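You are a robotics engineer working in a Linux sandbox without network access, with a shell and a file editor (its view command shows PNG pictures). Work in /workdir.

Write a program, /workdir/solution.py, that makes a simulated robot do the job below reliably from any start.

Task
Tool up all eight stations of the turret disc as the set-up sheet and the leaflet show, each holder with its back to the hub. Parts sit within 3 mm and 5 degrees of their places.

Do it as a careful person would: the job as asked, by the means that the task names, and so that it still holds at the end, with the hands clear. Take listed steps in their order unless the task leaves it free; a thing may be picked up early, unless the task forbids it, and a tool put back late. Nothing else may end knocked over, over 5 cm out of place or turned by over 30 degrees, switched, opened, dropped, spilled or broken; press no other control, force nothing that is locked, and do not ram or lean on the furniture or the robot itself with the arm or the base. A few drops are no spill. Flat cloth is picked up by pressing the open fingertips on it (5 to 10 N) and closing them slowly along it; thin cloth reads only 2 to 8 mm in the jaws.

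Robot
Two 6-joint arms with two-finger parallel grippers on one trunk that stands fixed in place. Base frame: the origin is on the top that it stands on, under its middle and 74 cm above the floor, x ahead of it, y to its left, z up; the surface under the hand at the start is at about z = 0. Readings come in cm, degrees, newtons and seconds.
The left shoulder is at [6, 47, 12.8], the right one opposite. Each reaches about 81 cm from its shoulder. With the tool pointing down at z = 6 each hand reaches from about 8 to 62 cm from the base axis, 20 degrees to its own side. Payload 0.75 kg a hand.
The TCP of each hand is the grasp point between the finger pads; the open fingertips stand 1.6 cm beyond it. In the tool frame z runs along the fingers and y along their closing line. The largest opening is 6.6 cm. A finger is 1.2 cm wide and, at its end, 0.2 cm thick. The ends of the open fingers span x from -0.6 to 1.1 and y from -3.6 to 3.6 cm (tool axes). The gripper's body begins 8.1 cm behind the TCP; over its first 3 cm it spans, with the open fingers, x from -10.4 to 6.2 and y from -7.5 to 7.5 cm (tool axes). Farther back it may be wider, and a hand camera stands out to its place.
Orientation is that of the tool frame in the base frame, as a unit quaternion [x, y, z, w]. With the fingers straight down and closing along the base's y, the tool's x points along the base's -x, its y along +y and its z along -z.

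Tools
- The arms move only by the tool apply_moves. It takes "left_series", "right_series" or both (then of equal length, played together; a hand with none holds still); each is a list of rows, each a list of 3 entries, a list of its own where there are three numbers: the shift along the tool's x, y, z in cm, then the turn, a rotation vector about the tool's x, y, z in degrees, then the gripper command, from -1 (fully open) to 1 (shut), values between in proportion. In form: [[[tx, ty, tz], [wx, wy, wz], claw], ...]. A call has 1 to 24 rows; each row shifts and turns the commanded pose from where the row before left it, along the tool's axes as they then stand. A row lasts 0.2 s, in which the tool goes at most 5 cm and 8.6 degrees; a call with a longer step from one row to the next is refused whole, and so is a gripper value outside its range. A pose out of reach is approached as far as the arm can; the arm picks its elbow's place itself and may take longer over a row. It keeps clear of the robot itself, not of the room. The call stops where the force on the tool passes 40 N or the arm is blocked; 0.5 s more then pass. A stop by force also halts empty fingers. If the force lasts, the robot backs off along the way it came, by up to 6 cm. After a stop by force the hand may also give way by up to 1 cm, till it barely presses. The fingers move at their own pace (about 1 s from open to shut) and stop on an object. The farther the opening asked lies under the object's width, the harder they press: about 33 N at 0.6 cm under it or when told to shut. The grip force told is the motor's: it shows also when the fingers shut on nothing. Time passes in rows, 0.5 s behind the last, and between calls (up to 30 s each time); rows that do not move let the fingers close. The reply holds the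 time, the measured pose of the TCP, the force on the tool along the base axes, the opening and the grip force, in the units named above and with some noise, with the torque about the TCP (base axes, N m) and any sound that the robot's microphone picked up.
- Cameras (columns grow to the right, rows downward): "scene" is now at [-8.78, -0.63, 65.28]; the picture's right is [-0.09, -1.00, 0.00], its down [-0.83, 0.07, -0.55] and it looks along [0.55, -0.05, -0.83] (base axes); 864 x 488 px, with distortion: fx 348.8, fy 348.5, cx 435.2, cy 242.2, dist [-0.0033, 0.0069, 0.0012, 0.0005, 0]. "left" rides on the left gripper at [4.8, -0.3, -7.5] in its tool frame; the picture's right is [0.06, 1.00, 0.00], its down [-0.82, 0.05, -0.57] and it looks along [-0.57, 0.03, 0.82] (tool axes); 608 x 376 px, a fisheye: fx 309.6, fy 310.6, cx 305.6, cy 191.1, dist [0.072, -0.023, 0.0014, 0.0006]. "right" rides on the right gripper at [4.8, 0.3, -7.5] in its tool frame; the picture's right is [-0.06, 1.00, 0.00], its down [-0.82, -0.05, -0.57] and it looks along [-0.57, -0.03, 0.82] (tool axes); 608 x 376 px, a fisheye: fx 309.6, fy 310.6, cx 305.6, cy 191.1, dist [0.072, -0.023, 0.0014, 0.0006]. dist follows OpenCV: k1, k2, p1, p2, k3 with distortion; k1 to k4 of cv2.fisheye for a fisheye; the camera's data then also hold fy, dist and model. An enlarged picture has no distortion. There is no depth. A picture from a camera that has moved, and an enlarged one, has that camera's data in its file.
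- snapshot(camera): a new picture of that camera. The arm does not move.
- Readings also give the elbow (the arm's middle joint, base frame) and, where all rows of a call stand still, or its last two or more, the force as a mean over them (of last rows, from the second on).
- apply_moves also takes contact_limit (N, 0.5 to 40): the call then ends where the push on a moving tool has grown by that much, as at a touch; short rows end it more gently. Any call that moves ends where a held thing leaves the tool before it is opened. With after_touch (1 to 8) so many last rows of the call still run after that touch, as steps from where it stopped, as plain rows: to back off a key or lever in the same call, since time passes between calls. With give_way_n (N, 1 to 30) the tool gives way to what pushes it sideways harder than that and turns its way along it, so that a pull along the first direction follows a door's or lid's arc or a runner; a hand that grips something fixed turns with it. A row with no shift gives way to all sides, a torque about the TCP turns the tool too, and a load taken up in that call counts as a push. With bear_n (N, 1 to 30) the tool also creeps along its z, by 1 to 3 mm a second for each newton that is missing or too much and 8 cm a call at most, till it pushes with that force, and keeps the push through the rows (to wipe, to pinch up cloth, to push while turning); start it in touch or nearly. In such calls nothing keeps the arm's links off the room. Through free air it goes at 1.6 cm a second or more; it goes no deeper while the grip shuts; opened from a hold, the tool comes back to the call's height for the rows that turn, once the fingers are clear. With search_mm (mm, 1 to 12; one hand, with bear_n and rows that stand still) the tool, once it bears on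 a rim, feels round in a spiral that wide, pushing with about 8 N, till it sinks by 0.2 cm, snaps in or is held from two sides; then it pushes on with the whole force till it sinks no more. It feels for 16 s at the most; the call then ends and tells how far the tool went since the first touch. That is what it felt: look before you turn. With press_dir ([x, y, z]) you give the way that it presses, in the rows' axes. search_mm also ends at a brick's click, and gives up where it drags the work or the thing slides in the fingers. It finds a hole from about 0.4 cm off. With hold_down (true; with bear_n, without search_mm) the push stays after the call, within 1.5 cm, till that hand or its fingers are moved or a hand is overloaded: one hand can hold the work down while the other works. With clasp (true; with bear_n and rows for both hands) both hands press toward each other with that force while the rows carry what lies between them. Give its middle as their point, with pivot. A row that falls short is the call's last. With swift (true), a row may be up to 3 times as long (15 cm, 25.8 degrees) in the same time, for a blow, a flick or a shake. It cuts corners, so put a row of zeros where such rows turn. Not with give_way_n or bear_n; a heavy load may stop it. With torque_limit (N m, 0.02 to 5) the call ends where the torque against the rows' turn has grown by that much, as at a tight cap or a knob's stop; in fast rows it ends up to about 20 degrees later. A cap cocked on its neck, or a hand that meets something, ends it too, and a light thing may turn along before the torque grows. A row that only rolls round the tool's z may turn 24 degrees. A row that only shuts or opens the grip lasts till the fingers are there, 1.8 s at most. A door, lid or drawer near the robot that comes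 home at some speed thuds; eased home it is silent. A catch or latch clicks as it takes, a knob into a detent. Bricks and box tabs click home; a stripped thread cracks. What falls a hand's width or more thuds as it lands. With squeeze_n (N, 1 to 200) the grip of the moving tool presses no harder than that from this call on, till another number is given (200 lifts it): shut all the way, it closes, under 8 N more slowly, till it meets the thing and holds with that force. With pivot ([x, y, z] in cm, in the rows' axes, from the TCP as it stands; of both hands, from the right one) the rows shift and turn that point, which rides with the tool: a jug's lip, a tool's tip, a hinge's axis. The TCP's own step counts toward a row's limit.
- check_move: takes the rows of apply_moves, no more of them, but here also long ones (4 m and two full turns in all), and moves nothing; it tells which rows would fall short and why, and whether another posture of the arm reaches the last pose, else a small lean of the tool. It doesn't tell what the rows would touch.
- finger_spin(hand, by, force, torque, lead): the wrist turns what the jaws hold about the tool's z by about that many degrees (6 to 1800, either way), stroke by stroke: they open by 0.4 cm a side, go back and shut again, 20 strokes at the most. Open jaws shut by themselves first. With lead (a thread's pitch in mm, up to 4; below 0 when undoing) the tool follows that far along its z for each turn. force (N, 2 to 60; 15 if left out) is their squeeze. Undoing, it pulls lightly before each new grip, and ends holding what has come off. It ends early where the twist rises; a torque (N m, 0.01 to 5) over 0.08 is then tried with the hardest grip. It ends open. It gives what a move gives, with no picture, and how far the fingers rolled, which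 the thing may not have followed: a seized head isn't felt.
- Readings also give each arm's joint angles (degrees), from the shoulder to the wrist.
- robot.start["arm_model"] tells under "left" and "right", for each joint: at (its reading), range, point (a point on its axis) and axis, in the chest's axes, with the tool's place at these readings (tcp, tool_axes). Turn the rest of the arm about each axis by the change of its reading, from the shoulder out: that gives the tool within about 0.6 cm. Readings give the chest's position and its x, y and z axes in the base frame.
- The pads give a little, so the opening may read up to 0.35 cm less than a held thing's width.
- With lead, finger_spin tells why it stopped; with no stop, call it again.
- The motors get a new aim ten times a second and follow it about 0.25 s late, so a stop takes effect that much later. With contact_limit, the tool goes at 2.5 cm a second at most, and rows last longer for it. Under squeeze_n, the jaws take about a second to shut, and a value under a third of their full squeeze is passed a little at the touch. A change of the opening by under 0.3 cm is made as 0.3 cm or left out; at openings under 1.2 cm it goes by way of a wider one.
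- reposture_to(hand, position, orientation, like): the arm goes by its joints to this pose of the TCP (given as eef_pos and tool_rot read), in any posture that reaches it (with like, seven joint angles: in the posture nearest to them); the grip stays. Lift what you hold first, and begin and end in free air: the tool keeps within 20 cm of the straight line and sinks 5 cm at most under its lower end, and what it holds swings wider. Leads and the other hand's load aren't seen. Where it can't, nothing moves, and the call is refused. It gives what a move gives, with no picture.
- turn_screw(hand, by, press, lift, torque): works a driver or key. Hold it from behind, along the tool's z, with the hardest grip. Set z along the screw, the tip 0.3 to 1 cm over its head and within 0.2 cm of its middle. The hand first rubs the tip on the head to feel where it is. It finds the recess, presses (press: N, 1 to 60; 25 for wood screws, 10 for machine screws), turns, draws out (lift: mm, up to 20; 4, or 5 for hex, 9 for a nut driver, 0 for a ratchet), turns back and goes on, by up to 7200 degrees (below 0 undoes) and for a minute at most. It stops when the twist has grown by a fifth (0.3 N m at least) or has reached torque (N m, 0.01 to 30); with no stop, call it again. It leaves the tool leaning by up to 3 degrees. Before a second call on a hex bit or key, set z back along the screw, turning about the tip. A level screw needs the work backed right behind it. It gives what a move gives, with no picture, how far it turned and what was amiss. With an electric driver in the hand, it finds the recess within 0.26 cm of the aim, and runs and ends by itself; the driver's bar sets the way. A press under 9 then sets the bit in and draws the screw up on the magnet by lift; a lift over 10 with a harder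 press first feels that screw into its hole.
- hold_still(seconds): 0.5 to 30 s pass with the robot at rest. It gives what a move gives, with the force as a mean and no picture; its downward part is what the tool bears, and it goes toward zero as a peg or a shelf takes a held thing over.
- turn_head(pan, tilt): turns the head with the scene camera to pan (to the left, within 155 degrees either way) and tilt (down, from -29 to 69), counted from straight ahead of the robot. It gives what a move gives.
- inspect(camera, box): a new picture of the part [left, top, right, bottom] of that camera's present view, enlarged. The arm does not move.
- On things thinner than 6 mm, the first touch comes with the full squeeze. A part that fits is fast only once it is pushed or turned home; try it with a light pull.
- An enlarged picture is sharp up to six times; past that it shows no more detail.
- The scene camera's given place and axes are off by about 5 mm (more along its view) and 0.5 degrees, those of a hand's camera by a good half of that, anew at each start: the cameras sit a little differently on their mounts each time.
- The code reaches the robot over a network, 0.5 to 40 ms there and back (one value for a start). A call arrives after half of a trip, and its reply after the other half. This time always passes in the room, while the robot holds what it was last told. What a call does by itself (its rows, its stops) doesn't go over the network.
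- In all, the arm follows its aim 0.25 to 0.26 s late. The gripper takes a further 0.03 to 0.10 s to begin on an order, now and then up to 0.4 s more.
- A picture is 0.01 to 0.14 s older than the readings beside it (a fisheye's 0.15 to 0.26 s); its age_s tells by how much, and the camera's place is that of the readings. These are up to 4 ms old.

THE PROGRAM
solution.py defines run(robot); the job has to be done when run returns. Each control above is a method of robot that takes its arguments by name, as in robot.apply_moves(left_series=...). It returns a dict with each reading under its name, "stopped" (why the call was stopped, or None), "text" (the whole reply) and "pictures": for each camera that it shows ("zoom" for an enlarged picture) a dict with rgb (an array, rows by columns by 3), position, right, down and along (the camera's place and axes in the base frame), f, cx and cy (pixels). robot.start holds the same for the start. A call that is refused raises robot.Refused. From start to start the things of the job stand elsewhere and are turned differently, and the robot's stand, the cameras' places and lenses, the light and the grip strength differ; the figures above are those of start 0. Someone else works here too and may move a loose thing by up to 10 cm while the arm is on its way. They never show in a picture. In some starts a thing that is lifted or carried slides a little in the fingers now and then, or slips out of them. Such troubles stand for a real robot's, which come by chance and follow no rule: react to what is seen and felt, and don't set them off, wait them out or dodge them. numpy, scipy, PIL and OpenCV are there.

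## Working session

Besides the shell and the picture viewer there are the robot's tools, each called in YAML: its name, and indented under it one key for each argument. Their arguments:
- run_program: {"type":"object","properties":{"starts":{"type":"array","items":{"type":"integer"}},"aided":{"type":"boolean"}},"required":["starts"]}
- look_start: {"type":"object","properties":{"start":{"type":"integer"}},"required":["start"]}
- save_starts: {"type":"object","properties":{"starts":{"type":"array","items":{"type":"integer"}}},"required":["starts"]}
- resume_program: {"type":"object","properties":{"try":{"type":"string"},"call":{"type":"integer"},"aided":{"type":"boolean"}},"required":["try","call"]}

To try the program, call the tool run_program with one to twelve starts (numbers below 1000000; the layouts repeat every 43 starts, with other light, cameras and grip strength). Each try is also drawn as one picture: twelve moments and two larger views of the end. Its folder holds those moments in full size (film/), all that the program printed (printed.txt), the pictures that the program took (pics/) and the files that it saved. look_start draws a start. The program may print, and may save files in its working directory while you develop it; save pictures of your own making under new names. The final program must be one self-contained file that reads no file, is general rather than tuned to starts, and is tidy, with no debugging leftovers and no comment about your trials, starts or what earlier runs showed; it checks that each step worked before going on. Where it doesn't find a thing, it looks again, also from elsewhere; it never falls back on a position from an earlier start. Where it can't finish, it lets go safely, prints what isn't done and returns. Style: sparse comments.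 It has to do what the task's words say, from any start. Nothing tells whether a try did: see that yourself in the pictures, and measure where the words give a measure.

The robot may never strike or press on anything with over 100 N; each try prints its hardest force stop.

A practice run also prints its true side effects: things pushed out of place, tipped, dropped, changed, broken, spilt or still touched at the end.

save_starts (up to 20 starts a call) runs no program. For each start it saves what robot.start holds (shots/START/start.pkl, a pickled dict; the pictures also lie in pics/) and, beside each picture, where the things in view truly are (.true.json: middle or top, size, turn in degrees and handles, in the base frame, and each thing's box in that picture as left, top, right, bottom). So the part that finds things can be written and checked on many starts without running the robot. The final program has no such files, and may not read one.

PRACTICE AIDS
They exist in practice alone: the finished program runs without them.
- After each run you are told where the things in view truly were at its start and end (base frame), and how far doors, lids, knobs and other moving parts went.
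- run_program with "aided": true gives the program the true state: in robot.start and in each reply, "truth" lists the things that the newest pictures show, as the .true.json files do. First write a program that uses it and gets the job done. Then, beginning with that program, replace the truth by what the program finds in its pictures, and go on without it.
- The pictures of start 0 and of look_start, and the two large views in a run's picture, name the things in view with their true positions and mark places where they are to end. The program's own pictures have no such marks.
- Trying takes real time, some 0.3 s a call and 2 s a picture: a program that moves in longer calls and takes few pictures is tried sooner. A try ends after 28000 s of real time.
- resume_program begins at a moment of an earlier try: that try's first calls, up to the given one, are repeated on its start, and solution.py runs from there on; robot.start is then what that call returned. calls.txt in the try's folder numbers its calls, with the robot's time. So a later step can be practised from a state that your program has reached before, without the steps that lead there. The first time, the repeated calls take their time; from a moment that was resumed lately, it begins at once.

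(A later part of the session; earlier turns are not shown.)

```bash
cd /workdir; wc -l src/*.py; cat src/a_geometry.py src/b_models.py
```

```text
  209 src/a_geometry.py
  237 src/b_models.py
  261 src/c_arm.py
  185 src/d_vision.py
  363 src/e_cell.py
  128 src/f_finder.py
  219 src/g_planner.py
  273 src/h_job.py
    5 src/z_run.py
 1880 total
"""Tools up the turret disc. Lengths are in cm and angles in radians, unless a name says degrees."""
import collections
import functools
import itertools

import cv2
import numpy as np
from scipy.optimize import least_squares
from scipy.spatial import ConvexHull, cKDTree
from scipy.spatial.transform import Rotation

rad, deg, norm = np.radians, np.degrees, np.linalg.norm
X, Y, Z = np.eye(3)


class Trouble(Exception):
    """A step did not go as planned."""


# ---------------------------------------------------------------- poses

def pose(R=np.eye(3), p=(0, 0, 0)):
    R, p = np.asarray(R), np.asarray(p, float)
    T = np.zeros(np.broadcast_shapes(R.shape[:-2], p.shape[:-1]) + (4, 4))
    T[..., :3, :3], T[..., :3, 3], T[..., 3, 3] = R, p, 1
    return T


def shift(p):
    return pose(p=p)


def inv(T):
    R = T[..., :3, :3].swapaxes(-1, -2)
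    return pose(R, -(R @ T[..., :3, 3:])[..., 0])


def move(T, P):
    P = np.asarray(P, float)
    if P.ndim == 1:
        return T[..., :3, :3] @ P + T[..., :3, 3]
    return P @ T[..., :3, :3].swapaxes(-1, -2) + T[..., None, :3, 3]


def turn(axis, angle):
    angle = np.asarray(angle, float)
    i, j = (axis + 1) % 3, (axis + 2) % 3
    R = np.zeros(angle.shape + (3, 3))
    R[..., axis, axis] = 1
    R[..., i, i] = R[..., j, j] = np.cos(angle)
    R[..., j, i] = np.sin(angle)
    R[..., i, j] = -R[..., j, i]
    return R


rx, ry, rz = (functools.partial(turn, axis) for axis in range(3))


def twist(d):
    d = np.asarray(d, float)
    return pose(Rotation.from_rotvec(d[..., 3:]).as_matrix(), d[..., :3])


def untwist(T):
    return np.concatenate([T[..., :3, 3], Rotation.from_matrix(T[..., :3, :3]).as_rotvec()], -1)


def flat(x, y, yaw):
    return pose(rz(yaw), [x, y, 0])


def yaw_of(T):
    return np.arctan2(T[1, 0], T[0, 0])


def unit(v):
    return v / (norm(v, axis=-1, keepdims=True) + 1e-12)


# ---------------------------------------------------------------- shapes

FAR = 3.0  # clearances are not told apart beyond this


def polygon(radius, sides, z):
    a = (np.arange(sides) + 0.5) * 2 * np.pi / sides
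    return np.c_[radius * np.cos(a), radius * np.sin(a), np.full(sides, z)]


def rectangle(x0, x1, y0, y1, z):
    return np.array([[x0, y0, z], [x1, y0, z], [x1, y1, z], [x0, y1, z]], float)


def along(a, b, step):
    n = max(2, round(norm(b - a) / step))
    return a + np.outer((np.arange(n) + 0.5) / n, b - a)


class Shape:
    """Convex solids, for clearance and occlusion, and the edges that a camera sees of them."""

    def __init__(self, step=0.25, skin_step=0.7):
        self.step, self.skin_step = step, skin_step
        self.hulls, self.drums, self.bores, self.marks = [], [], [], []
        self.skin = np.zeros((0, 3))

    def line(self, a, b):
        P = along(a, b, self.step)
        self.marks.append(np.c_[P, np.tile(unit(b - a), (len(P), 1)), P])

    def loop(self, P):
        for a, b in zip(P, np.roll(P, 1, 0)):
            self.line(a, b)

    def ring(self, centre, radius, axis=2, sunk=0.0):
        n = max(8, round(2 * np.pi * radius / self.step))
        a = 2 * np.pi * (np.arange(n)[:, None] + 0.5) / n
        u, v, w = np.roll(np.eye(3), -axis - 1, 0)
        P = centre + radius * (np.cos(a) * u + np.sin(a) * v)
        self.marks.append(np.c_[P - sunk * w, np.cos(a) * v - np.sin(a) * u, P])

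    def loft(self, *sections, edges=True):
        planes = ConvexHull(np.vstack(sections)).equations
        self.hulls.append(planes[np.unique(planes.round(4), axis=0, return_index=True)[1]])
        ends = [(a, b) for P in (sections[0], sections[-1]) for a, b in zip(P, np.roll(P, 1, 0))]
        sides = [(a, b) for P, Q in zip(sections, sections[1:]) for a, b in zip(P, Q)]
        long = [along(a, b, self.skin_step) for a, b in ends + sides if norm(b - a) > 1.2 * self.skin_step]
        self.skin = np.vstack([self.skin, *sections, *long])
        for a, b in (ends + sides) * edges:
            self.line(a, b)

    def box(self, x0, x1, y0, y1, z0, z1, edges=True):
        self.loft(rectangle(x0, x1, y0, y1, z0), rectangle(x0, x1, y0, y1, z1), edges=edges)

    def drum(self, radius, z0, z1):
        self.loft(polygon(radius, 12, z0), polygon(radius, 12, z1), edges=False)
        self.drums.append((radius, z0, z1))
        self.ring(z0 * Z, radius)
        self.ring(z1 * Z, radius)

    def bore(self, centre, radius, depth):
        self.ring(centre, radius, sunk=0.1)
        self.ring(centre, radius, sunk=depth)
        self.bores.append((centre, radius, self.marks.pop()))

    def done(self):
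        most = max(map(len, self.hulls))
        planes = np.stack([h[np.arange(most) % len(h)] for h in self.hulls], 1).astype(np.float32)
        self.normals, self.offsets = planes[..., :3], planes[..., 3:]
        low, high = self.skin.min(0), self.skin.max(0)
        self.mid, self.half = (low + high) / 2, (high - low) / 2
        self.radius = norm(self.skin - self.mid, axis=1).max()
        self.marks = np.vstack(self.marks) if self.marks else np.zeros((0, 9))
        return self

    def edges(self, eye):
        """Rows of: a point, its edge's direction, and the point to test for being hidden."""
        rows = [self.marks]
        for radius, z0, z1 in self.drums:
            spread = np.arccos(min(1, radius / max(np.hypot(*eye[:2]), 1e-6)))
            for a in np.arctan2(eye[1], eye[0]) + np.array([-spread, spread]):
                foot = radius * np.array([np.cos(a), np.sin(a), 0])
                P = along(foot + z0 * Z, foot + z1 * Z, self.step)
                rows.append(np.c_[P, np.tile(Z, (len(P), 1)), P])
        for centre, radius, floor in self.bores:
            if eye[2] > centre[2]:
                through = eye + (floor[:, :3] - eye) * (eye[2] - centre[2]) / (eye[2] - floor[:, 2:3])
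                rows.append(np.c_[floor[:, :6], through][norm(through - centre, axis=1) < radius - 0.08])
        return np.vstack(rows)

    def _over_planes(self, V):
        return (self.normals.reshape(-1, 3) @ V.T.astype(np.float32)).reshape(*self.normals.shape[:2], len(V))

    def distance(self, P, far=FAR):
        near = (np.abs(P - self.mid) < self.half + far).all(-1)
        d = np.full(near.shape, far)
        if near.any():
            d[near] = np.minimum((self._over_planes(P[near]) + self.offsets).max(0).min(0), far)
        return d

    def hides(self, eye, P, grow=-0.02):
        start = self._over_planes(eye[None]) + self.offsets - grow
        rate = self._over_planes(P - eye)
        t = -start / np.where(np.abs(rate) < 1e-9, 1e-9, rate)
        enter = np.where(rate <= -1e-9, t, 0).max(0).clip(0)
        leave = np.where(rate > -1e-9, t, 1).min(0).clip(None, 1)
        return (enter < leave).any(0)


def clearance(a, poses, b, T):
    """How far shape a, at each of the poses, stays from shape b at T."""
    A = inv(T) @ poses
    gap = np.full(len(A), FAR)
    near = norm(np.maximum(np.abs(move(A, a.mid) - b.mid) - b.half, 0), axis=1) < a.radius + FAR
    if near.any():
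        A = A[near]
        gap[near] = np.minimum(b.distance(move(A, a.skin)).min(1), a.distance(move(inv(A), b.skin)).min(1))
    return gap


class Thing:
    def __init__(self, shape, T):
        self.shape, self.T = shape, T


def block(*bounds):
    s = Shape(skin_step=3)
    s.box(*bounds, edges=False)
    return s.done()


# ---------------------------------------------------------------- the work place

DISC_TOP, HUB_TOP, RACK_TOP, STATION_RADIUS = 7.0, 7.86, 3.59, 9.41
TRIANGLE = np.array([[-1.58, 0, HUB_TOP + 0.02], [0.78, 1.18, HUB_TOP + 0.02], [0.78, -1.18, HUB_TOP + 0.02]])
HOLDER_HOLES = [(x, y, 0.95) for x in (-7, 0, 7) for y in (-4, 5.5)]
TOOL_HOLES = [(-3.5, 9, 0.97), (-3.5, 3, 0.97), (3.5, 9, 1.17), (3.5, 3, 1.17)]
DRILL_HOLES = [(-3.5, -3, 0.75), (3.5, -3, 0.75), (3.5, -9, 1.15)]


def station(number):
    """A part's frame at that station, in the disc's frame, whose -x points to station 1."""
    R = rz(np.pi + (number - 1) * np.pi / 4)
    return pose(R, R[:, 0] * STATION_RADIUS + DISC_TOP * Z)


def disc_shape():
    s = Shape(0.6, 1.0)
    for apothem, z0, z1 in ((12.78, 2.95, DISC_TOP), (7.465, DISC_TOP, HUB_TOP)):
        s.loft(*(polygon(apothem / np.cos(np.pi / 8), 8, z) for z in (z0, z1)))
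    s.box(-9.93, 9.93, -9.93, 9.93, 0, 1.0)
    s.box(-3, 3, -12.7, 12.7, 0, 2.95, edges=False)
    s.step = 0.4
    for k in range(8):
        s.ring(station(k)[:3, 3], 0.96)
        s.ring(station(k)[:3, 0] * 2.6 + 7.93 * Z, 0.45)
    return s.done()


def rack_shape(half_x, half_y, holes):
    s = Shape(0.6, 1.0)
    s.box(-half_x, half_x, -half_y, half_y, 0, RACK_TOP)
    s.step = 0.3
    for x, y, radius in holes:
        s.ring(np.array([x, y, RACK_TOP]), radius)
    return s.done()


def stand_shape():
    s = Shape(1.0, 2.0)
    foot, ridge = rectangle(-9.65, 9.65, -21, 21, 0), rectangle(-0.1, 0.1, -21, 21, 26.5)
    s.loft(foot, ridge, edges=False)
    s.loop(np.array([foot[0], foot[3], ridge[3], ridge[0]]))
    return s.done()


def post_shape(*tiers):
    s = Shape(skin_step=2.5)
    for radius, z0, z1 in tiers:
        s.loft(polygon(radius, 8, z0), polygon(radius, 8, z1), edges=False)
    return s.done()


def add_fingers(s, gap):
    sections = [(1.6, -0.58, 0.58, 0.22), (-1, -1.4, 1.4, 1.3), (-3.2, -2.1, 2.2, 2.2), (-5.3, -2.7, 3, 2.6),
                (-8.1, -2.3, 2.3, 2.9)]
    for side in (1, -1):
        s.loft(*(rectangle(x0, x1, side * gap / 2, side * (gap / 2 + t), z) for z, x0, x1, t in sections), edges=False)
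    return s


@functools.lru_cache(None)
def fingers_shape(gap):
    return add_fingers(Shape(skin_step=3), gap).done()


@functools.lru_cache(None)
def _gripper_shape(gap):
    s = add_fingers(Shape(skin_step=0.9), gap)
    s.skin_step = 1.6
    for bounds in ((-3.6, 3.6, -7.9, 7.9, -11.6, -7.8), (2.5, 6.6, -1.6, 1.6, -9.9, -6.9),
                   (-10.9, -2, -2.9, 2.9, -15.4, -9.1), (-3.7, 3.7, -3.7, 3.7, -22, -11.3)):
        s.box(*bounds, edges=False)
    return s.done()


def gripper_shape(gap):
    return _gripper_shape(round(gap * 5) / 5)


DISC = disc_shape()
HOLDER_RACK = rack_shape(10.5, 9.5, HOLDER_HOLES)
TOOL_RACK = rack_shape(6.5, 12, TOOL_HOLES)
STAND = stand_shape()
HEAD_POST = post_shape((6, 0, 3), (3.5, 3, 60))
ARM_BASE = post_shape((11.3, 0, 2), (7.2, 2, 16))
WALL = block(-40, 90, -10, 10, 0, 80)
LINK = block(-1, 31, -3.5, 3.5, -3.5, 3.5)


# ---------------------------------------------------------------- the parts
# A part's frame lies on its axis where it sits on its seat, with z up and x to its front.

def black_holder_shape():
    s = Shape()
    s.box(-1.78, 2.58, -1.78, 1.78, 0.02, 2.98)
    s.box(2.58, 5.22, -0.585, 0.585, 1.13, 2.32)
    s.loft(*(np.array([[4.45, 0, z], [5.05, 0.49, z], [5.83, 0, z], [5.05, -0.49, z]]) for z in (2.32, 2.66)))
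    s.drum(0.8, -2.86, 0)
    for x in (-0.435, 1.374):
        s.ring(np.array([x, 0, 3.16]), 0.43)
    return s.done()


BORE_X, BORE_Z, BORE_DEPTH = 0.3, 3.6, 3.0
SET_SCREWS = np.array([[2.73, 0, 1.34], [2.73, 0, 2.63]])


def silver_holder_shape():
    s = Shape()
    s.box(-1.79, 2.59, -1.79, 1.79, 0.01, BORE_Z)
    s.drum(0.8, -2.86, 0)
    s.ring(np.array([BORE_X, 0, BORE_Z]), 1.15)
    s.bore(np.array([BORE_X, 0, BORE_Z]), 1.03, BORE_DEPTH)
    for centre in SET_SCREWS:
        s.ring(centre, 0.35, axis=0)
    return s.done()


def stopper_shape():
    s = Shape()
    s.drum(1.5, 0.05, 1.65)
    s.ring(1.8 * Z, 1.3)
    s.drum(0.8, -2.86, 0.05)
    return s.done()


SLEEVE_TOP = 1.2


def sleeve_shape():
    s = Shape(0.2)
    s.drum(1.35, 0.02, SLEEVE_TOP)
    s.drum(0.99, -2.5, 0.02)
    s.ring(SLEEVE_TOP * Z, 0.74)
    s.ring(SLEEVE_TOP * Z, 0.626, sunk=0.13)
    return s.done()


def drill_shape(radius, depth, length, point):
    s = Shape(0.25)
    s.drum(radius, -depth, 3.6 - depth)
    s.drum(0.95 * radius, 3.6 - depth, length - depth - point)
    s.skin = np.vstack([s.skin, (length - depth) * Z])
    return s.done()


TABLE, BLUE, STEEL, RED, BRASS = range(5)
UPRIGHT, OVERTURNED, ON_SIDES = np.eye(3), rx(np.pi), [rx(np.pi / 2), rx(-np.pi / 2)]
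Pinch = collections.namedtuple("Pinch", "centre axis width backs cost")
Grasps = collections.namedtuple("Grasps", "grips widths costs")


class Kind:
    """A kind of part.

    rests: the ways in which it can lie on a level top. mouth: where it takes the next part.
    pinches: where the fingers may close on it, with the TCP short of that centre by one of the backs.
    """

    def __init__(self, name, shape, hue, rests, pinches, is_round=True, is_drill=False, mouth=None):
        self.name, self.shape, self.hue, self.pinches, self.mouth = name, shape, hue, pinches, mouth
        self.is_round, self.is_drill, self.depth = is_round, is_drill, -shape.skin[:, 2].min()
        self.shank = min(shape.drums, key=lambda drum: drum[1])[0]
        self.spins = pose(rz(rad(np.arange(0, 360, 15 if is_round else 360))))
        self.lookalikes = [pose()]
        self.rests = []
        for R in rests:
            yaws = [0] if is_round and abs(R[2, 2]) > 0.99 else range(0, 360, 10)
            foot = [*(R @ shape.mid)[:2], (shape.skin @ R[2]).min()]
            self.rests += [pose(rz(rad(yaw))) @ pose(R, -np.array(foot)) for yaw in yaws]

    def grasps(self):
        """The tool's poses in the part's frame."""
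        found = []
        for centre, axis, width, backs, cost in self.pinches:
            first = -Z if abs(axis[2]) < 0.5 else X
            angles = rad(np.arange(0, 181 if self.is_round else 360, 15))
            for back, y in itertools.product(backs, (axis, -axis)):
                z = np.outer(np.cos(angles), first) + np.outer(np.sin(angles), np.cross(axis, first))
                grips = pose(np.stack([np.cross(y, z), 0 * z + y, z], -1), centre - back * z)
                for spare, room in ((0.3, 0.03), (0.9, 0.22), (1.7, 0.22)):
                    grips = grips[clearance(gripper_shape(width + spare), grips, self.shape, pose()) > room]
                found += [(grip, width, cost + 0.8 * (back - backs[0])) for grip in grips]
        return Grasps(*map(np.array, zip(*found)))


def drill(name, radius, depth, length, point, hue):
    heights = np.arange(5.8, length - point - 0.3, 1.2)
    pinches = [Pinch((h - depth) * Z, X, 2 * radius, (0.3,), 0.15 * (h - 5.8)) for h in heights]
    pinches += [Pinch((h - depth) * Z, X, 2 * radius, (0.3,), 0.5) for h in (1.3, 3.5)]
    return Kind(name, drill_shape(radius, depth, length, point), hue, [UPRIGHT, ry(np.pi / 2)], pinches, is_drill=True)


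SHANK = [Pinch(-1.75 * Z, rz(rad(a))[:, 0], 1.6, (0.4, 0.9), 0.8) for a in (0, 20, 45, 70, 90, 110, 135, 160)]
BLACK = Kind("black holder", black_holder_shape(), STEEL,
             [UPRIGHT, OVERTURNED, *ON_SIDES, ry(rad(42)), ry(-np.pi / 2)],
             [Pinch((0.3, 0, 1.55), Y, 3.56, (0.5, 1.3, 2.1), 0), Pinch((2, 0, 1.55), Z, 3.05, (0.5, 1.2), 0.5),
              Pinch((-1.45, 0, 1.55), Z, 3.05, (0.8, 1.4), 1.5), Pinch((0.4, 0, 1.55), Z, 3.05, (2.75,), 2),
              Pinch((3.8, 0, 1.72), Y, 1.17, (0.4, 0.9), 1.2), Pinch((3.7, 0, 1.72), Z, 1.19, (0.7, 1.1), 1.5),
              Pinch((0.4, 0, 1.2), X, 4.36, (2.5,), 2), Pinch((0.4, 0, 0.2), X, 4.36, (0.8, 1.5), 2), *SHANK],
             is_round=False)
SILVER = Kind("silver holder", silver_holder_shape(), STEEL,
              [UPRIGHT, OVERTURNED, *ON_SIDES, ry(np.pi / 2), ry(-np.pi / 2)],
              [Pinch((0.3, 0, 1.7), Y, 3.58, (0.5, 1.3, 2.1), 0), Pinch((0.45, 0, 2), X, 4.48, (0.6, 1.2, 2), 0.6),
               Pinch((2, 0, 1.8), Z, 3.6, (0.5, 1.2), 0.5), *SHANK],
              is_round=False, mouth=shift([BORE_X, 0, BORE_Z]))
SILVER.lookalikes.append(flat(0.8, 0, np.pi))
STOPPER = Kind("red stopper", stopper_shape(), RED, [UPRIGHT, OVERTURNED, ry(rad(86))],
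               [Pinch(1.05 * Z, X, 3.0, (0.45, 0.75, 1.1), 0), SHANK[0]])
SLEEVE = Kind("brass sleeve", sleeve_shape(), BRASS, [UPRIGHT, OVERTURNED, ry(rad(84))],
              [Pinch(0.75 * Z, X, 2.7, (0.6, 0.95, 1.2), 0), Pinch(-1.5 * Z, X, 1.98, (0.4, 0.9), 0.5)],
              mouth=shift(SLEEVE_TOP * Z))
GOLD_DRILL = drill("gold drill", 0.6, 3.0, 7.8, 0.5, BRASS)
REAMER = drill("reamer", 0.6, 3.0, 11.5, 0.05, STEEL)
BLACK_DRILL = drill("black drill", 1.0, 2.6, 10.5, 0.6, STEEL)

# The set-up sheet's stations, in the order of the leaflet's steps.
STEPS = [(BLACK, (1, 4, 6)), (SILVER, (2, 5, 8)), (STOPPER, (3, 7)), (SLEEVE, (2, 8)),
         (GOLD_DRILL, (2,)), (REAMER, (8,)), (BLACK_DRILL, (5,))]


class Part(Thing):
    """T is None while its place is unknown; arm is set while it is held, and station once it is seated."""

    def __init__(self, kind, T=None):
        super().__init__(kind.shape, T)
        self.kind, self.arm, self.station, self.last_seen = kind, None, None, np.zeros(3)

    def lose(self):
        self.last_seen, self.T = self.centre, None

    @property
    def centre(self):
        return move(self.T, self.shape.mid)
```

```bash
cd /workdir; cat src/c_arm.py; cat build.py
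```

```text
# ---------------------------------------------------------------- the arms

UPPER_ARM, FOREARM, HAND = np.array([5.955, 0, 30.0]), 30.0, 19.97
MAX_GAP = 6.6
TOOL_IN_WRIST = ry(np.pi / 2)


def chain(q):
    """The elbow, the wrist, the forearm's axes and the tool's pose, from the shoulder."""
    upper = rz(q[..., 0]) @ ry(q[..., 1])
    elbow = upper @ UPPER_ARM
    fore = upper @ ry(q[..., 2] - np.pi / 2)
    wrist = elbow + FOREARM * fore[..., 0]
    R = fore @ rx(q[..., 3]) @ ry(q[..., 4]) @ rx(q[..., 5]) @ TOOL_IN_WRIST
    return elbow, wrist, fore, pose(R, wrist + HAND * R[..., 2])


def joints_for(T):
    """The inverse of chain, with the elbow up and the wrist bent; NaN where out of reach."""
    w = T[..., :3, 3] - HAND * T[..., :3, 2]
    waist, r, z = np.arctan2(w[..., 1], w[..., 0]), np.hypot(w[..., 0], w[..., 1]), w[..., 2]
    upper, d = norm(UPPER_ARM), np.hypot(r, z)
    with np.errstate(invalid="ignore"):
        rise = np.arctan2(z, r) + np.arccos((upper ** 2 + d ** 2 - FOREARM ** 2) / (2 * upper * d))
    shoulder = np.arctan2(UPPER_ARM[2], UPPER_ARM[0]) - rise
    pitch = -np.arctan2(z - upper * np.sin(rise), r - upper * np.cos(rise))
    M = (rz(waist) @ ry(pitch)).swapaxes(-1, -2) @ T[..., :3, :3] @ TOOL_IN_WRIST.T
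    return np.stack([waist, shoulder, pitch - shoulder + np.pi / 2, np.arctan2(M[..., 1, 0], -M[..., 2, 0]),
                     np.arccos(M[..., 0, 0].clip(-1, 1)), np.arctan2(M[..., 0, 1], M[..., 0, 2])], -1)


def gravity(q):
    """The arm's weight as a torque on each joint, roughly in N m."""
    elbow, wrist, fore, T = chain(q)
    hand = wrist + 9 * T[..., :3, 2]
    bend = (fore @ rx(q[..., 3]))[..., 1]

    def torque(moment, axis):
        return 0.098 * (moment[..., 0] * axis[..., 1] - moment[..., 1] * axis[..., 0])

    none = np.zeros(q.shape[:-1])
    return np.stack([none, torque(0.96 * elbow + 0.4 * wrist + 0.9 * hand, fore[..., 1]),
                     torque(0.4 * wrist + 0.9 * hand - 1.3 * elbow, fore[..., 1]),
                     torque(0.9 * (hand - wrist), fore[..., 0]), torque(0.9 * (hand - wrist), bend), none], -1)


def camera_pose(picture):
    R = np.column_stack([picture["right"], picture["down"], picture["along"]])
    return pose(Rotation.from_matrix(R).as_matrix(), picture["position"])


def segment_distance(P, a, b):
    d, P = (b - a)[:, None], P - a[:, None]
    t = ((P * d).sum(-1) / (d * d).sum(-1)).clip(0, 1)
    return norm(P - t[..., None] * d, axis=-1).min(1)


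class Lag:
    """Learns how far each joint stays behind its command: by sag, and by friction against its last way."""

    def __init__(self):
        self.weights = rad([[0, 0, 0.17, 0], [0, -0.1, 0.25, 0.07], [0, -0.05, 0.25, 0.04],
                            [0, 0, 0.15, 0], [0, 0, 0.17, 0], [0, 0, 0.12, 0]])
        self.cov = np.tile(np.diag(rad([0.3, 0.1, 0.1, 0.04]) ** 2), (6, 1, 1))

    @staticmethod
    def terms(q, way):
        load = gravity(q)
        return np.stack([np.ones_like(load), load, way, way * np.abs(load)], -1)

    def __call__(self, q, way):
        return (self.terms(q, way) * self.weights).sum(-1)

    def learn(self, q, way, lag, travel):
        self.cov[:, 0, 0] += rad(0.03) ** 2 + rad(0.1) ** 2 * min(travel, 1)
        for j, terms in enumerate(self.terms(q, way)):
            miss = lag[j] - terms @ self.weights[j]
            spread = self.cov[j] @ terms
            total = terms @ spread + rad(0.1) ** 2 + miss ** 2 / 9
            self.weights[j] += spread * miss / total
            self.cov[j] -= np.outer(spread, spread) / total


class Arm:
    # The error model: joint offsets, joint flex under load, the base's shift, the camera's shift and turn.
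    ERROR_SPREAD = np.r_[rad([5] * 6), rad([0.01, 0.3, 0.5, 1, 1, 0.01]), [0.7] * 3, [0.35] * 3, rad([0.4] * 3)]

    def __init__(self, robot, name):
        self.robot, self.name, self.side = robot, name, 1 if name == "left" else -1
        self.shoulder = robot.start["chest position"] + np.array(robot.start["arm_model"][name]["point"][1])
        self.limits = rad([[-76.7, 62] if self.side > 0 else [-62, 76.7], [-80, 66], [24, 163],
                           [-165, 165], [14, 118], [-168, 168]])
        self.error, self.lag, self.way = np.zeros(21), Lag(), np.zeros(6)
        self.load, self.grip, self.width, self.claw, self.failed = None, None, None, -1.0, []
        self.read(robot.start)
        self.aim = self.nominal(self.q)
        self.lens = {key: value for key, value in robot.start["pictures"][name].items() if key != "rgb"}
        self.size = np.array(robot.start["pictures"][name]["rgb"].shape[1::-1])
        self.mount = inv(self.aim) @ camera_pose(self.lens)

    def read(self, reply):
        R = Rotation.from_quat(reply[self.name + "_tool_rot"]).as_matrix()
        self.q = joints_for(pose(R, reply[self.name + "_eef_pos"] - self.shoulder))
        self.gap = reply[self.name + "_finger_gap"]
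        self.force = np.r_[reply[self.name + "_wrist_force"], reply[self.name + "_moment"]]

    def nominal(self, q):
        return shift(self.shoulder) @ chain(q)[3]

    def tool(self, q=None, error=None):
        """Where the tool truly is at these joint readings."""
        q, e = self.q if q is None else q, self.error if error is None else error
        return shift(e[12:15]) @ self.nominal(q + e[:6] + e[6:12] * gravity(q))

    def camera(self, q=None, error=None):
        return self.tool(q, error) @ twist((self.error if error is None else error)[15:]) @ self.mount

    def solve(self, T):
        """The joint readings that truly put the tool at T; NaN where it can't get there."""
        q = joints_for(shift(-self.shoulder - self.error[12:15]) @ T) - self.error[:6]
        q = q - self.error[6:12] * gravity(q)
        q = (q + np.pi) % (2 * np.pi) - np.pi
        return np.where(((q > self.limits[:, 0]) & (q < self.limits[:, 1])).all(-1, keepdims=True), q, np.nan)

    def bodies(self, q=None, gap=None):
        """The gripper and the two links, as things."""
        q = self.q if q is None else q
        elbow, wrist, fore, _ = chain(q)
        upper = np.column_stack([unit(elbow), fore[:, 1], np.cross(unit(elbow), fore[:, 1])])
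        return [Thing(gripper_shape(self.gap if gap is None else gap), self.tool(q)),
                Thing(LINK, pose(upper, self.shoulder)), Thing(LINK, pose(fore, self.shoulder + elbow))]

    def clearance(self, q, things, gap, load=None):
        """The room left at each posture: to the things, the table and the arm itself. load: (shape, its grip)."""
        T, hand = self.tool(q), gripper_shape(gap)
        elbow, wrist, _, nominal = chain(q)
        room = np.full(len(q), FAR)
        for shape, poses in [(hand, T)] + ([(load[0], T @ inv(load[1]))] if load else []):
            room = np.minimum(room, (poses[:, 2, :3] @ shape.skin.T).min(1) + poses[:, 2, 3])
            for thing in things:
                room = np.minimum(room, clearance(shape, poses, thing.shape, thing.T))
        t = np.linspace(0, 1, 7)[:, None]
        links = self.shoulder + np.concatenate([(elbow[:, None] * t)[:, 4:], (elbow + 0)[:, None] * (1 - t)
                                                + wrist[:, None] * t], 1)
        for thing in things:
            if move(thing.T, thing.shape.mid)[2] + thing.shape.radius > 12:
                room = np.minimum(room, thing.shape.distance(move(inv(thing.T), links), FAR + 4).min(1) - 4)
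        P = move(nominal, hand.skin[hand.skin[:, 2] > -15.5][::2])
        own = np.min([np.maximum(np.hypot(P[..., 0], P[..., 1]) - 10.7, P[..., 2] + 5.3).min(1),
                      segment_distance(P, 0 * elbow, elbow) - 6,
                      segment_distance(P, elbow, wrist + 0.15 * (elbow - wrist)) - 3], 0)
        return np.where(own > 0, room, np.minimum(room, own))

    def rows(self, aims):
        steps = untwist(inv(np.concatenate([self.aim[None], aims[:-1]])) @ aims)
        return [[d[:3].tolist(), deg(d[3:]).tolist(), self.claw] for d in steps]

    def allowed(self, path):
        """Asks the robot whether it can follow this path."""
        path = self.paced([self.q, *path], 3.5)
        path = path[np.linspace(0, len(path) - 1, min(24, len(path))).astype(int)]
        try:
            reply = self.robot.check_move(**{self.name + "_series": self.rows(self.nominal(path))})
        except self.robot.Refused:
            return True
        dbg("   check_move:", reply["text"][:150]) if "fall short" in reply["text"] else 0
        return "fall short" not in reply["text"]

    def paced(self, path, speed):
        """One posture a row along the path, at up to that many cm a row, easing in and out."""
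        path = np.array(path)
        dense = np.vstack([path[:1]] + [np.linspace(a, b, int(np.abs(b - a).max() / 0.03) + 2)[1:]
                                        for a, b in zip(path, path[1:])])
        T = self.nominal(dense)
        d = untwist(inv(T[:-1]) @ T[1:])
        done = np.r_[0, np.cumsum(np.maximum(norm(d[:, :3], axis=1) / speed, norm(d[:, 3:], axis=1) / rad(7)) + 1e-9)]
        count = int(done[-1] + min(done[-1], 2.3)) + 1
        ease = np.minimum(np.minimum(np.arange(count), np.arange(count)[::-1]) * 0.35 + 0.25, 1)
        at = np.cumsum(ease) / ease.sum() * done[-1]
        return np.stack([np.interp(at, done, joint) for joint in dense.T], 1)

    def send(self, aims):
        for first in range(0, len(aims), 24):
            batch = aims[first:first + 24]
            reply = self.robot.apply_moves(**{self.name + "_series": self.rows(batch)})
            self.read(reply)
            self.aim = batch[-1]
            short = [key for key in reply if "out of reach" in key]
            if reply["stopped"] or short:
                dbg("   STOP", self.name, deg(self.q).round(1), reply["text"][:900])
                self.aim, self.way = self.nominal(self.q), np.zeros(6)
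                raise Trouble(f"the {self.name} arm stopped: {reply['stopped'] or reply[short[0]]}")

    def follow(self, path, speed=3.5, free=True):
        """Goes through these postures, commanding beyond each by the lag that is to be expected."""
        start, path = self.q, self.paced([self.q, *path], speed)
        ways, turned = [], start
        for q in path:
            moved = np.abs(q - turned) > rad(0.04)
            self.way, turned = np.where(moved, np.sign(q - turned), self.way), np.where(moved, q, turned)
            ways.append(self.way)
        commands = path + self.lag(path, np.array(ways))
        aims = [self.aim]
        for T in self.nominal(commands):
            d = untwist(inv(aims[-1]) @ T)
            parts = int(max(norm(d[:3]) / 4.9, norm(d[3:]) / rad(8.5))) + 1
            aims += [aims[-1] @ twist(d * k / parts) for k in range(1, parts + 1)]
        dbg.data("path", self.name, start, path, commands)
        self.send(np.array(aims[1:] + aims[-1:]))
        dbg.data("follow", self.name, start, path[-1], commands[-1], self.way, self.q, self.force, free)
        if free:
            self.lag.learn(self.q, self.way, commands[-1] - self.q, np.abs(self.q - start).sum())

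    def line(self, T, speed=1.0, free=True):
        A = self.tool()
        d = untwist(inv(A) @ T)
        q = self.solve(A @ twist(np.linspace(0, 1, int(norm(d[:3])) + 2)[1:, None] * d))
        if np.isnan(q[-1, 0]) or np.abs(q[-1] - self.q).max() > 1.5:
            raise Trouble(f"the {self.name} arm can't go on in a straight line")
        self.follow(q[~np.isnan(q[:, 0])], speed, free)

    def settle(self, T, point, within, tries=5):
        """Corrects the tool's pose until this point of the tool is that near to where it should be."""
        for _ in range(tries):
            if norm(move(self.tool(), point) - move(T, point)) < within:
                break
            self.line(T)
        dbg("   settled", _, move(self.tool(), point) - move(T, point), deg(untwist(self.tool() @ inv(T))[3:]))

    def relax(self):
        self.way = np.zeros(6)
        self.follow([self.q], free=False)

    def jaws(self, gap):
        self.claw = float(np.clip(1 - 2 * gap / MAX_GAP, -1, 1))
        self.send(self.aim[None])

    def sync(self):
        """Commands the present pose outright, so that the rows count from a known pose."""
        T = self.nominal(self.q)
        try:
            self.read(self.robot.reposture_to(hand=self.name, position=T[:3, 3].tolist(),
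                                              orientation=Rotation.from_matrix(T[:3, :3]).as_quat().tolist()))
            self.aim = T
        except self.robot.Refused:
            pass

    def look(self, target, radius):
        """An enlarged picture of the ball of that radius round the target."""
        p = move(inv(self.camera()), target)
        angle, k = np.arctan2(np.hypot(*p[:2]), p[2]), self.lens["dist"]
        bent = angle * (1 + sum(k[i] * angle ** (2 * i + 2) for i in range(4)))
        centre = self.lens["f"] * bent * unit(p[:2]) + [self.lens["cx"], self.lens["cy"]]
        centre = centre.clip(20, self.size - 20)
        half = np.minimum(self.lens["f"] * np.arctan(radius / norm(p)), np.minimum(centre, self.size - centre))
        box = np.r_[centre - half, centre + half].astype(int).tolist()
        picture = self.robot.inspect(camera=self.name, box=box)["pictures"]["zoom"]
        q = joints_for(shift(-self.shoulder) @ camera_pose(picture) @ inv(self.mount))
        return View(picture, self, q, norm(p))
import glob,re,sys
src=''.join(open(f).read() for f in sorted(glob.glob('/workdir/src/*.py')))
if 'final' in sys.argv:
    out=[l for l in src.split('\n') if not re.match(r'\s*dbg[.(]',l)]
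    open('/workdir/solution.py','w').write('\n'.join(out)); compile('\n'.join(out),'solution','exec')
else:
    open('/workdir/dev/sol.py','w').write(src.replace('import itertools\n','import itertools; from dbg import dbg\n',1))
    if 'lib' not in sys.argv: open('/workdir/solution.py','w').write('''import os,sys,shutil; os.environ['OPENBLAS_NUM_THREADS']='1'; sys.path.insert(0,'/workdir/dev')
import sol
from dbg import dbg,Spy
def run(robot):
    shutil.copy(sol.__file__,'sol_used.py'); robot=Spy(robot); dbg.open(robot)
    try: sol.run(robot)
    finally: dbg.close()
''')
```

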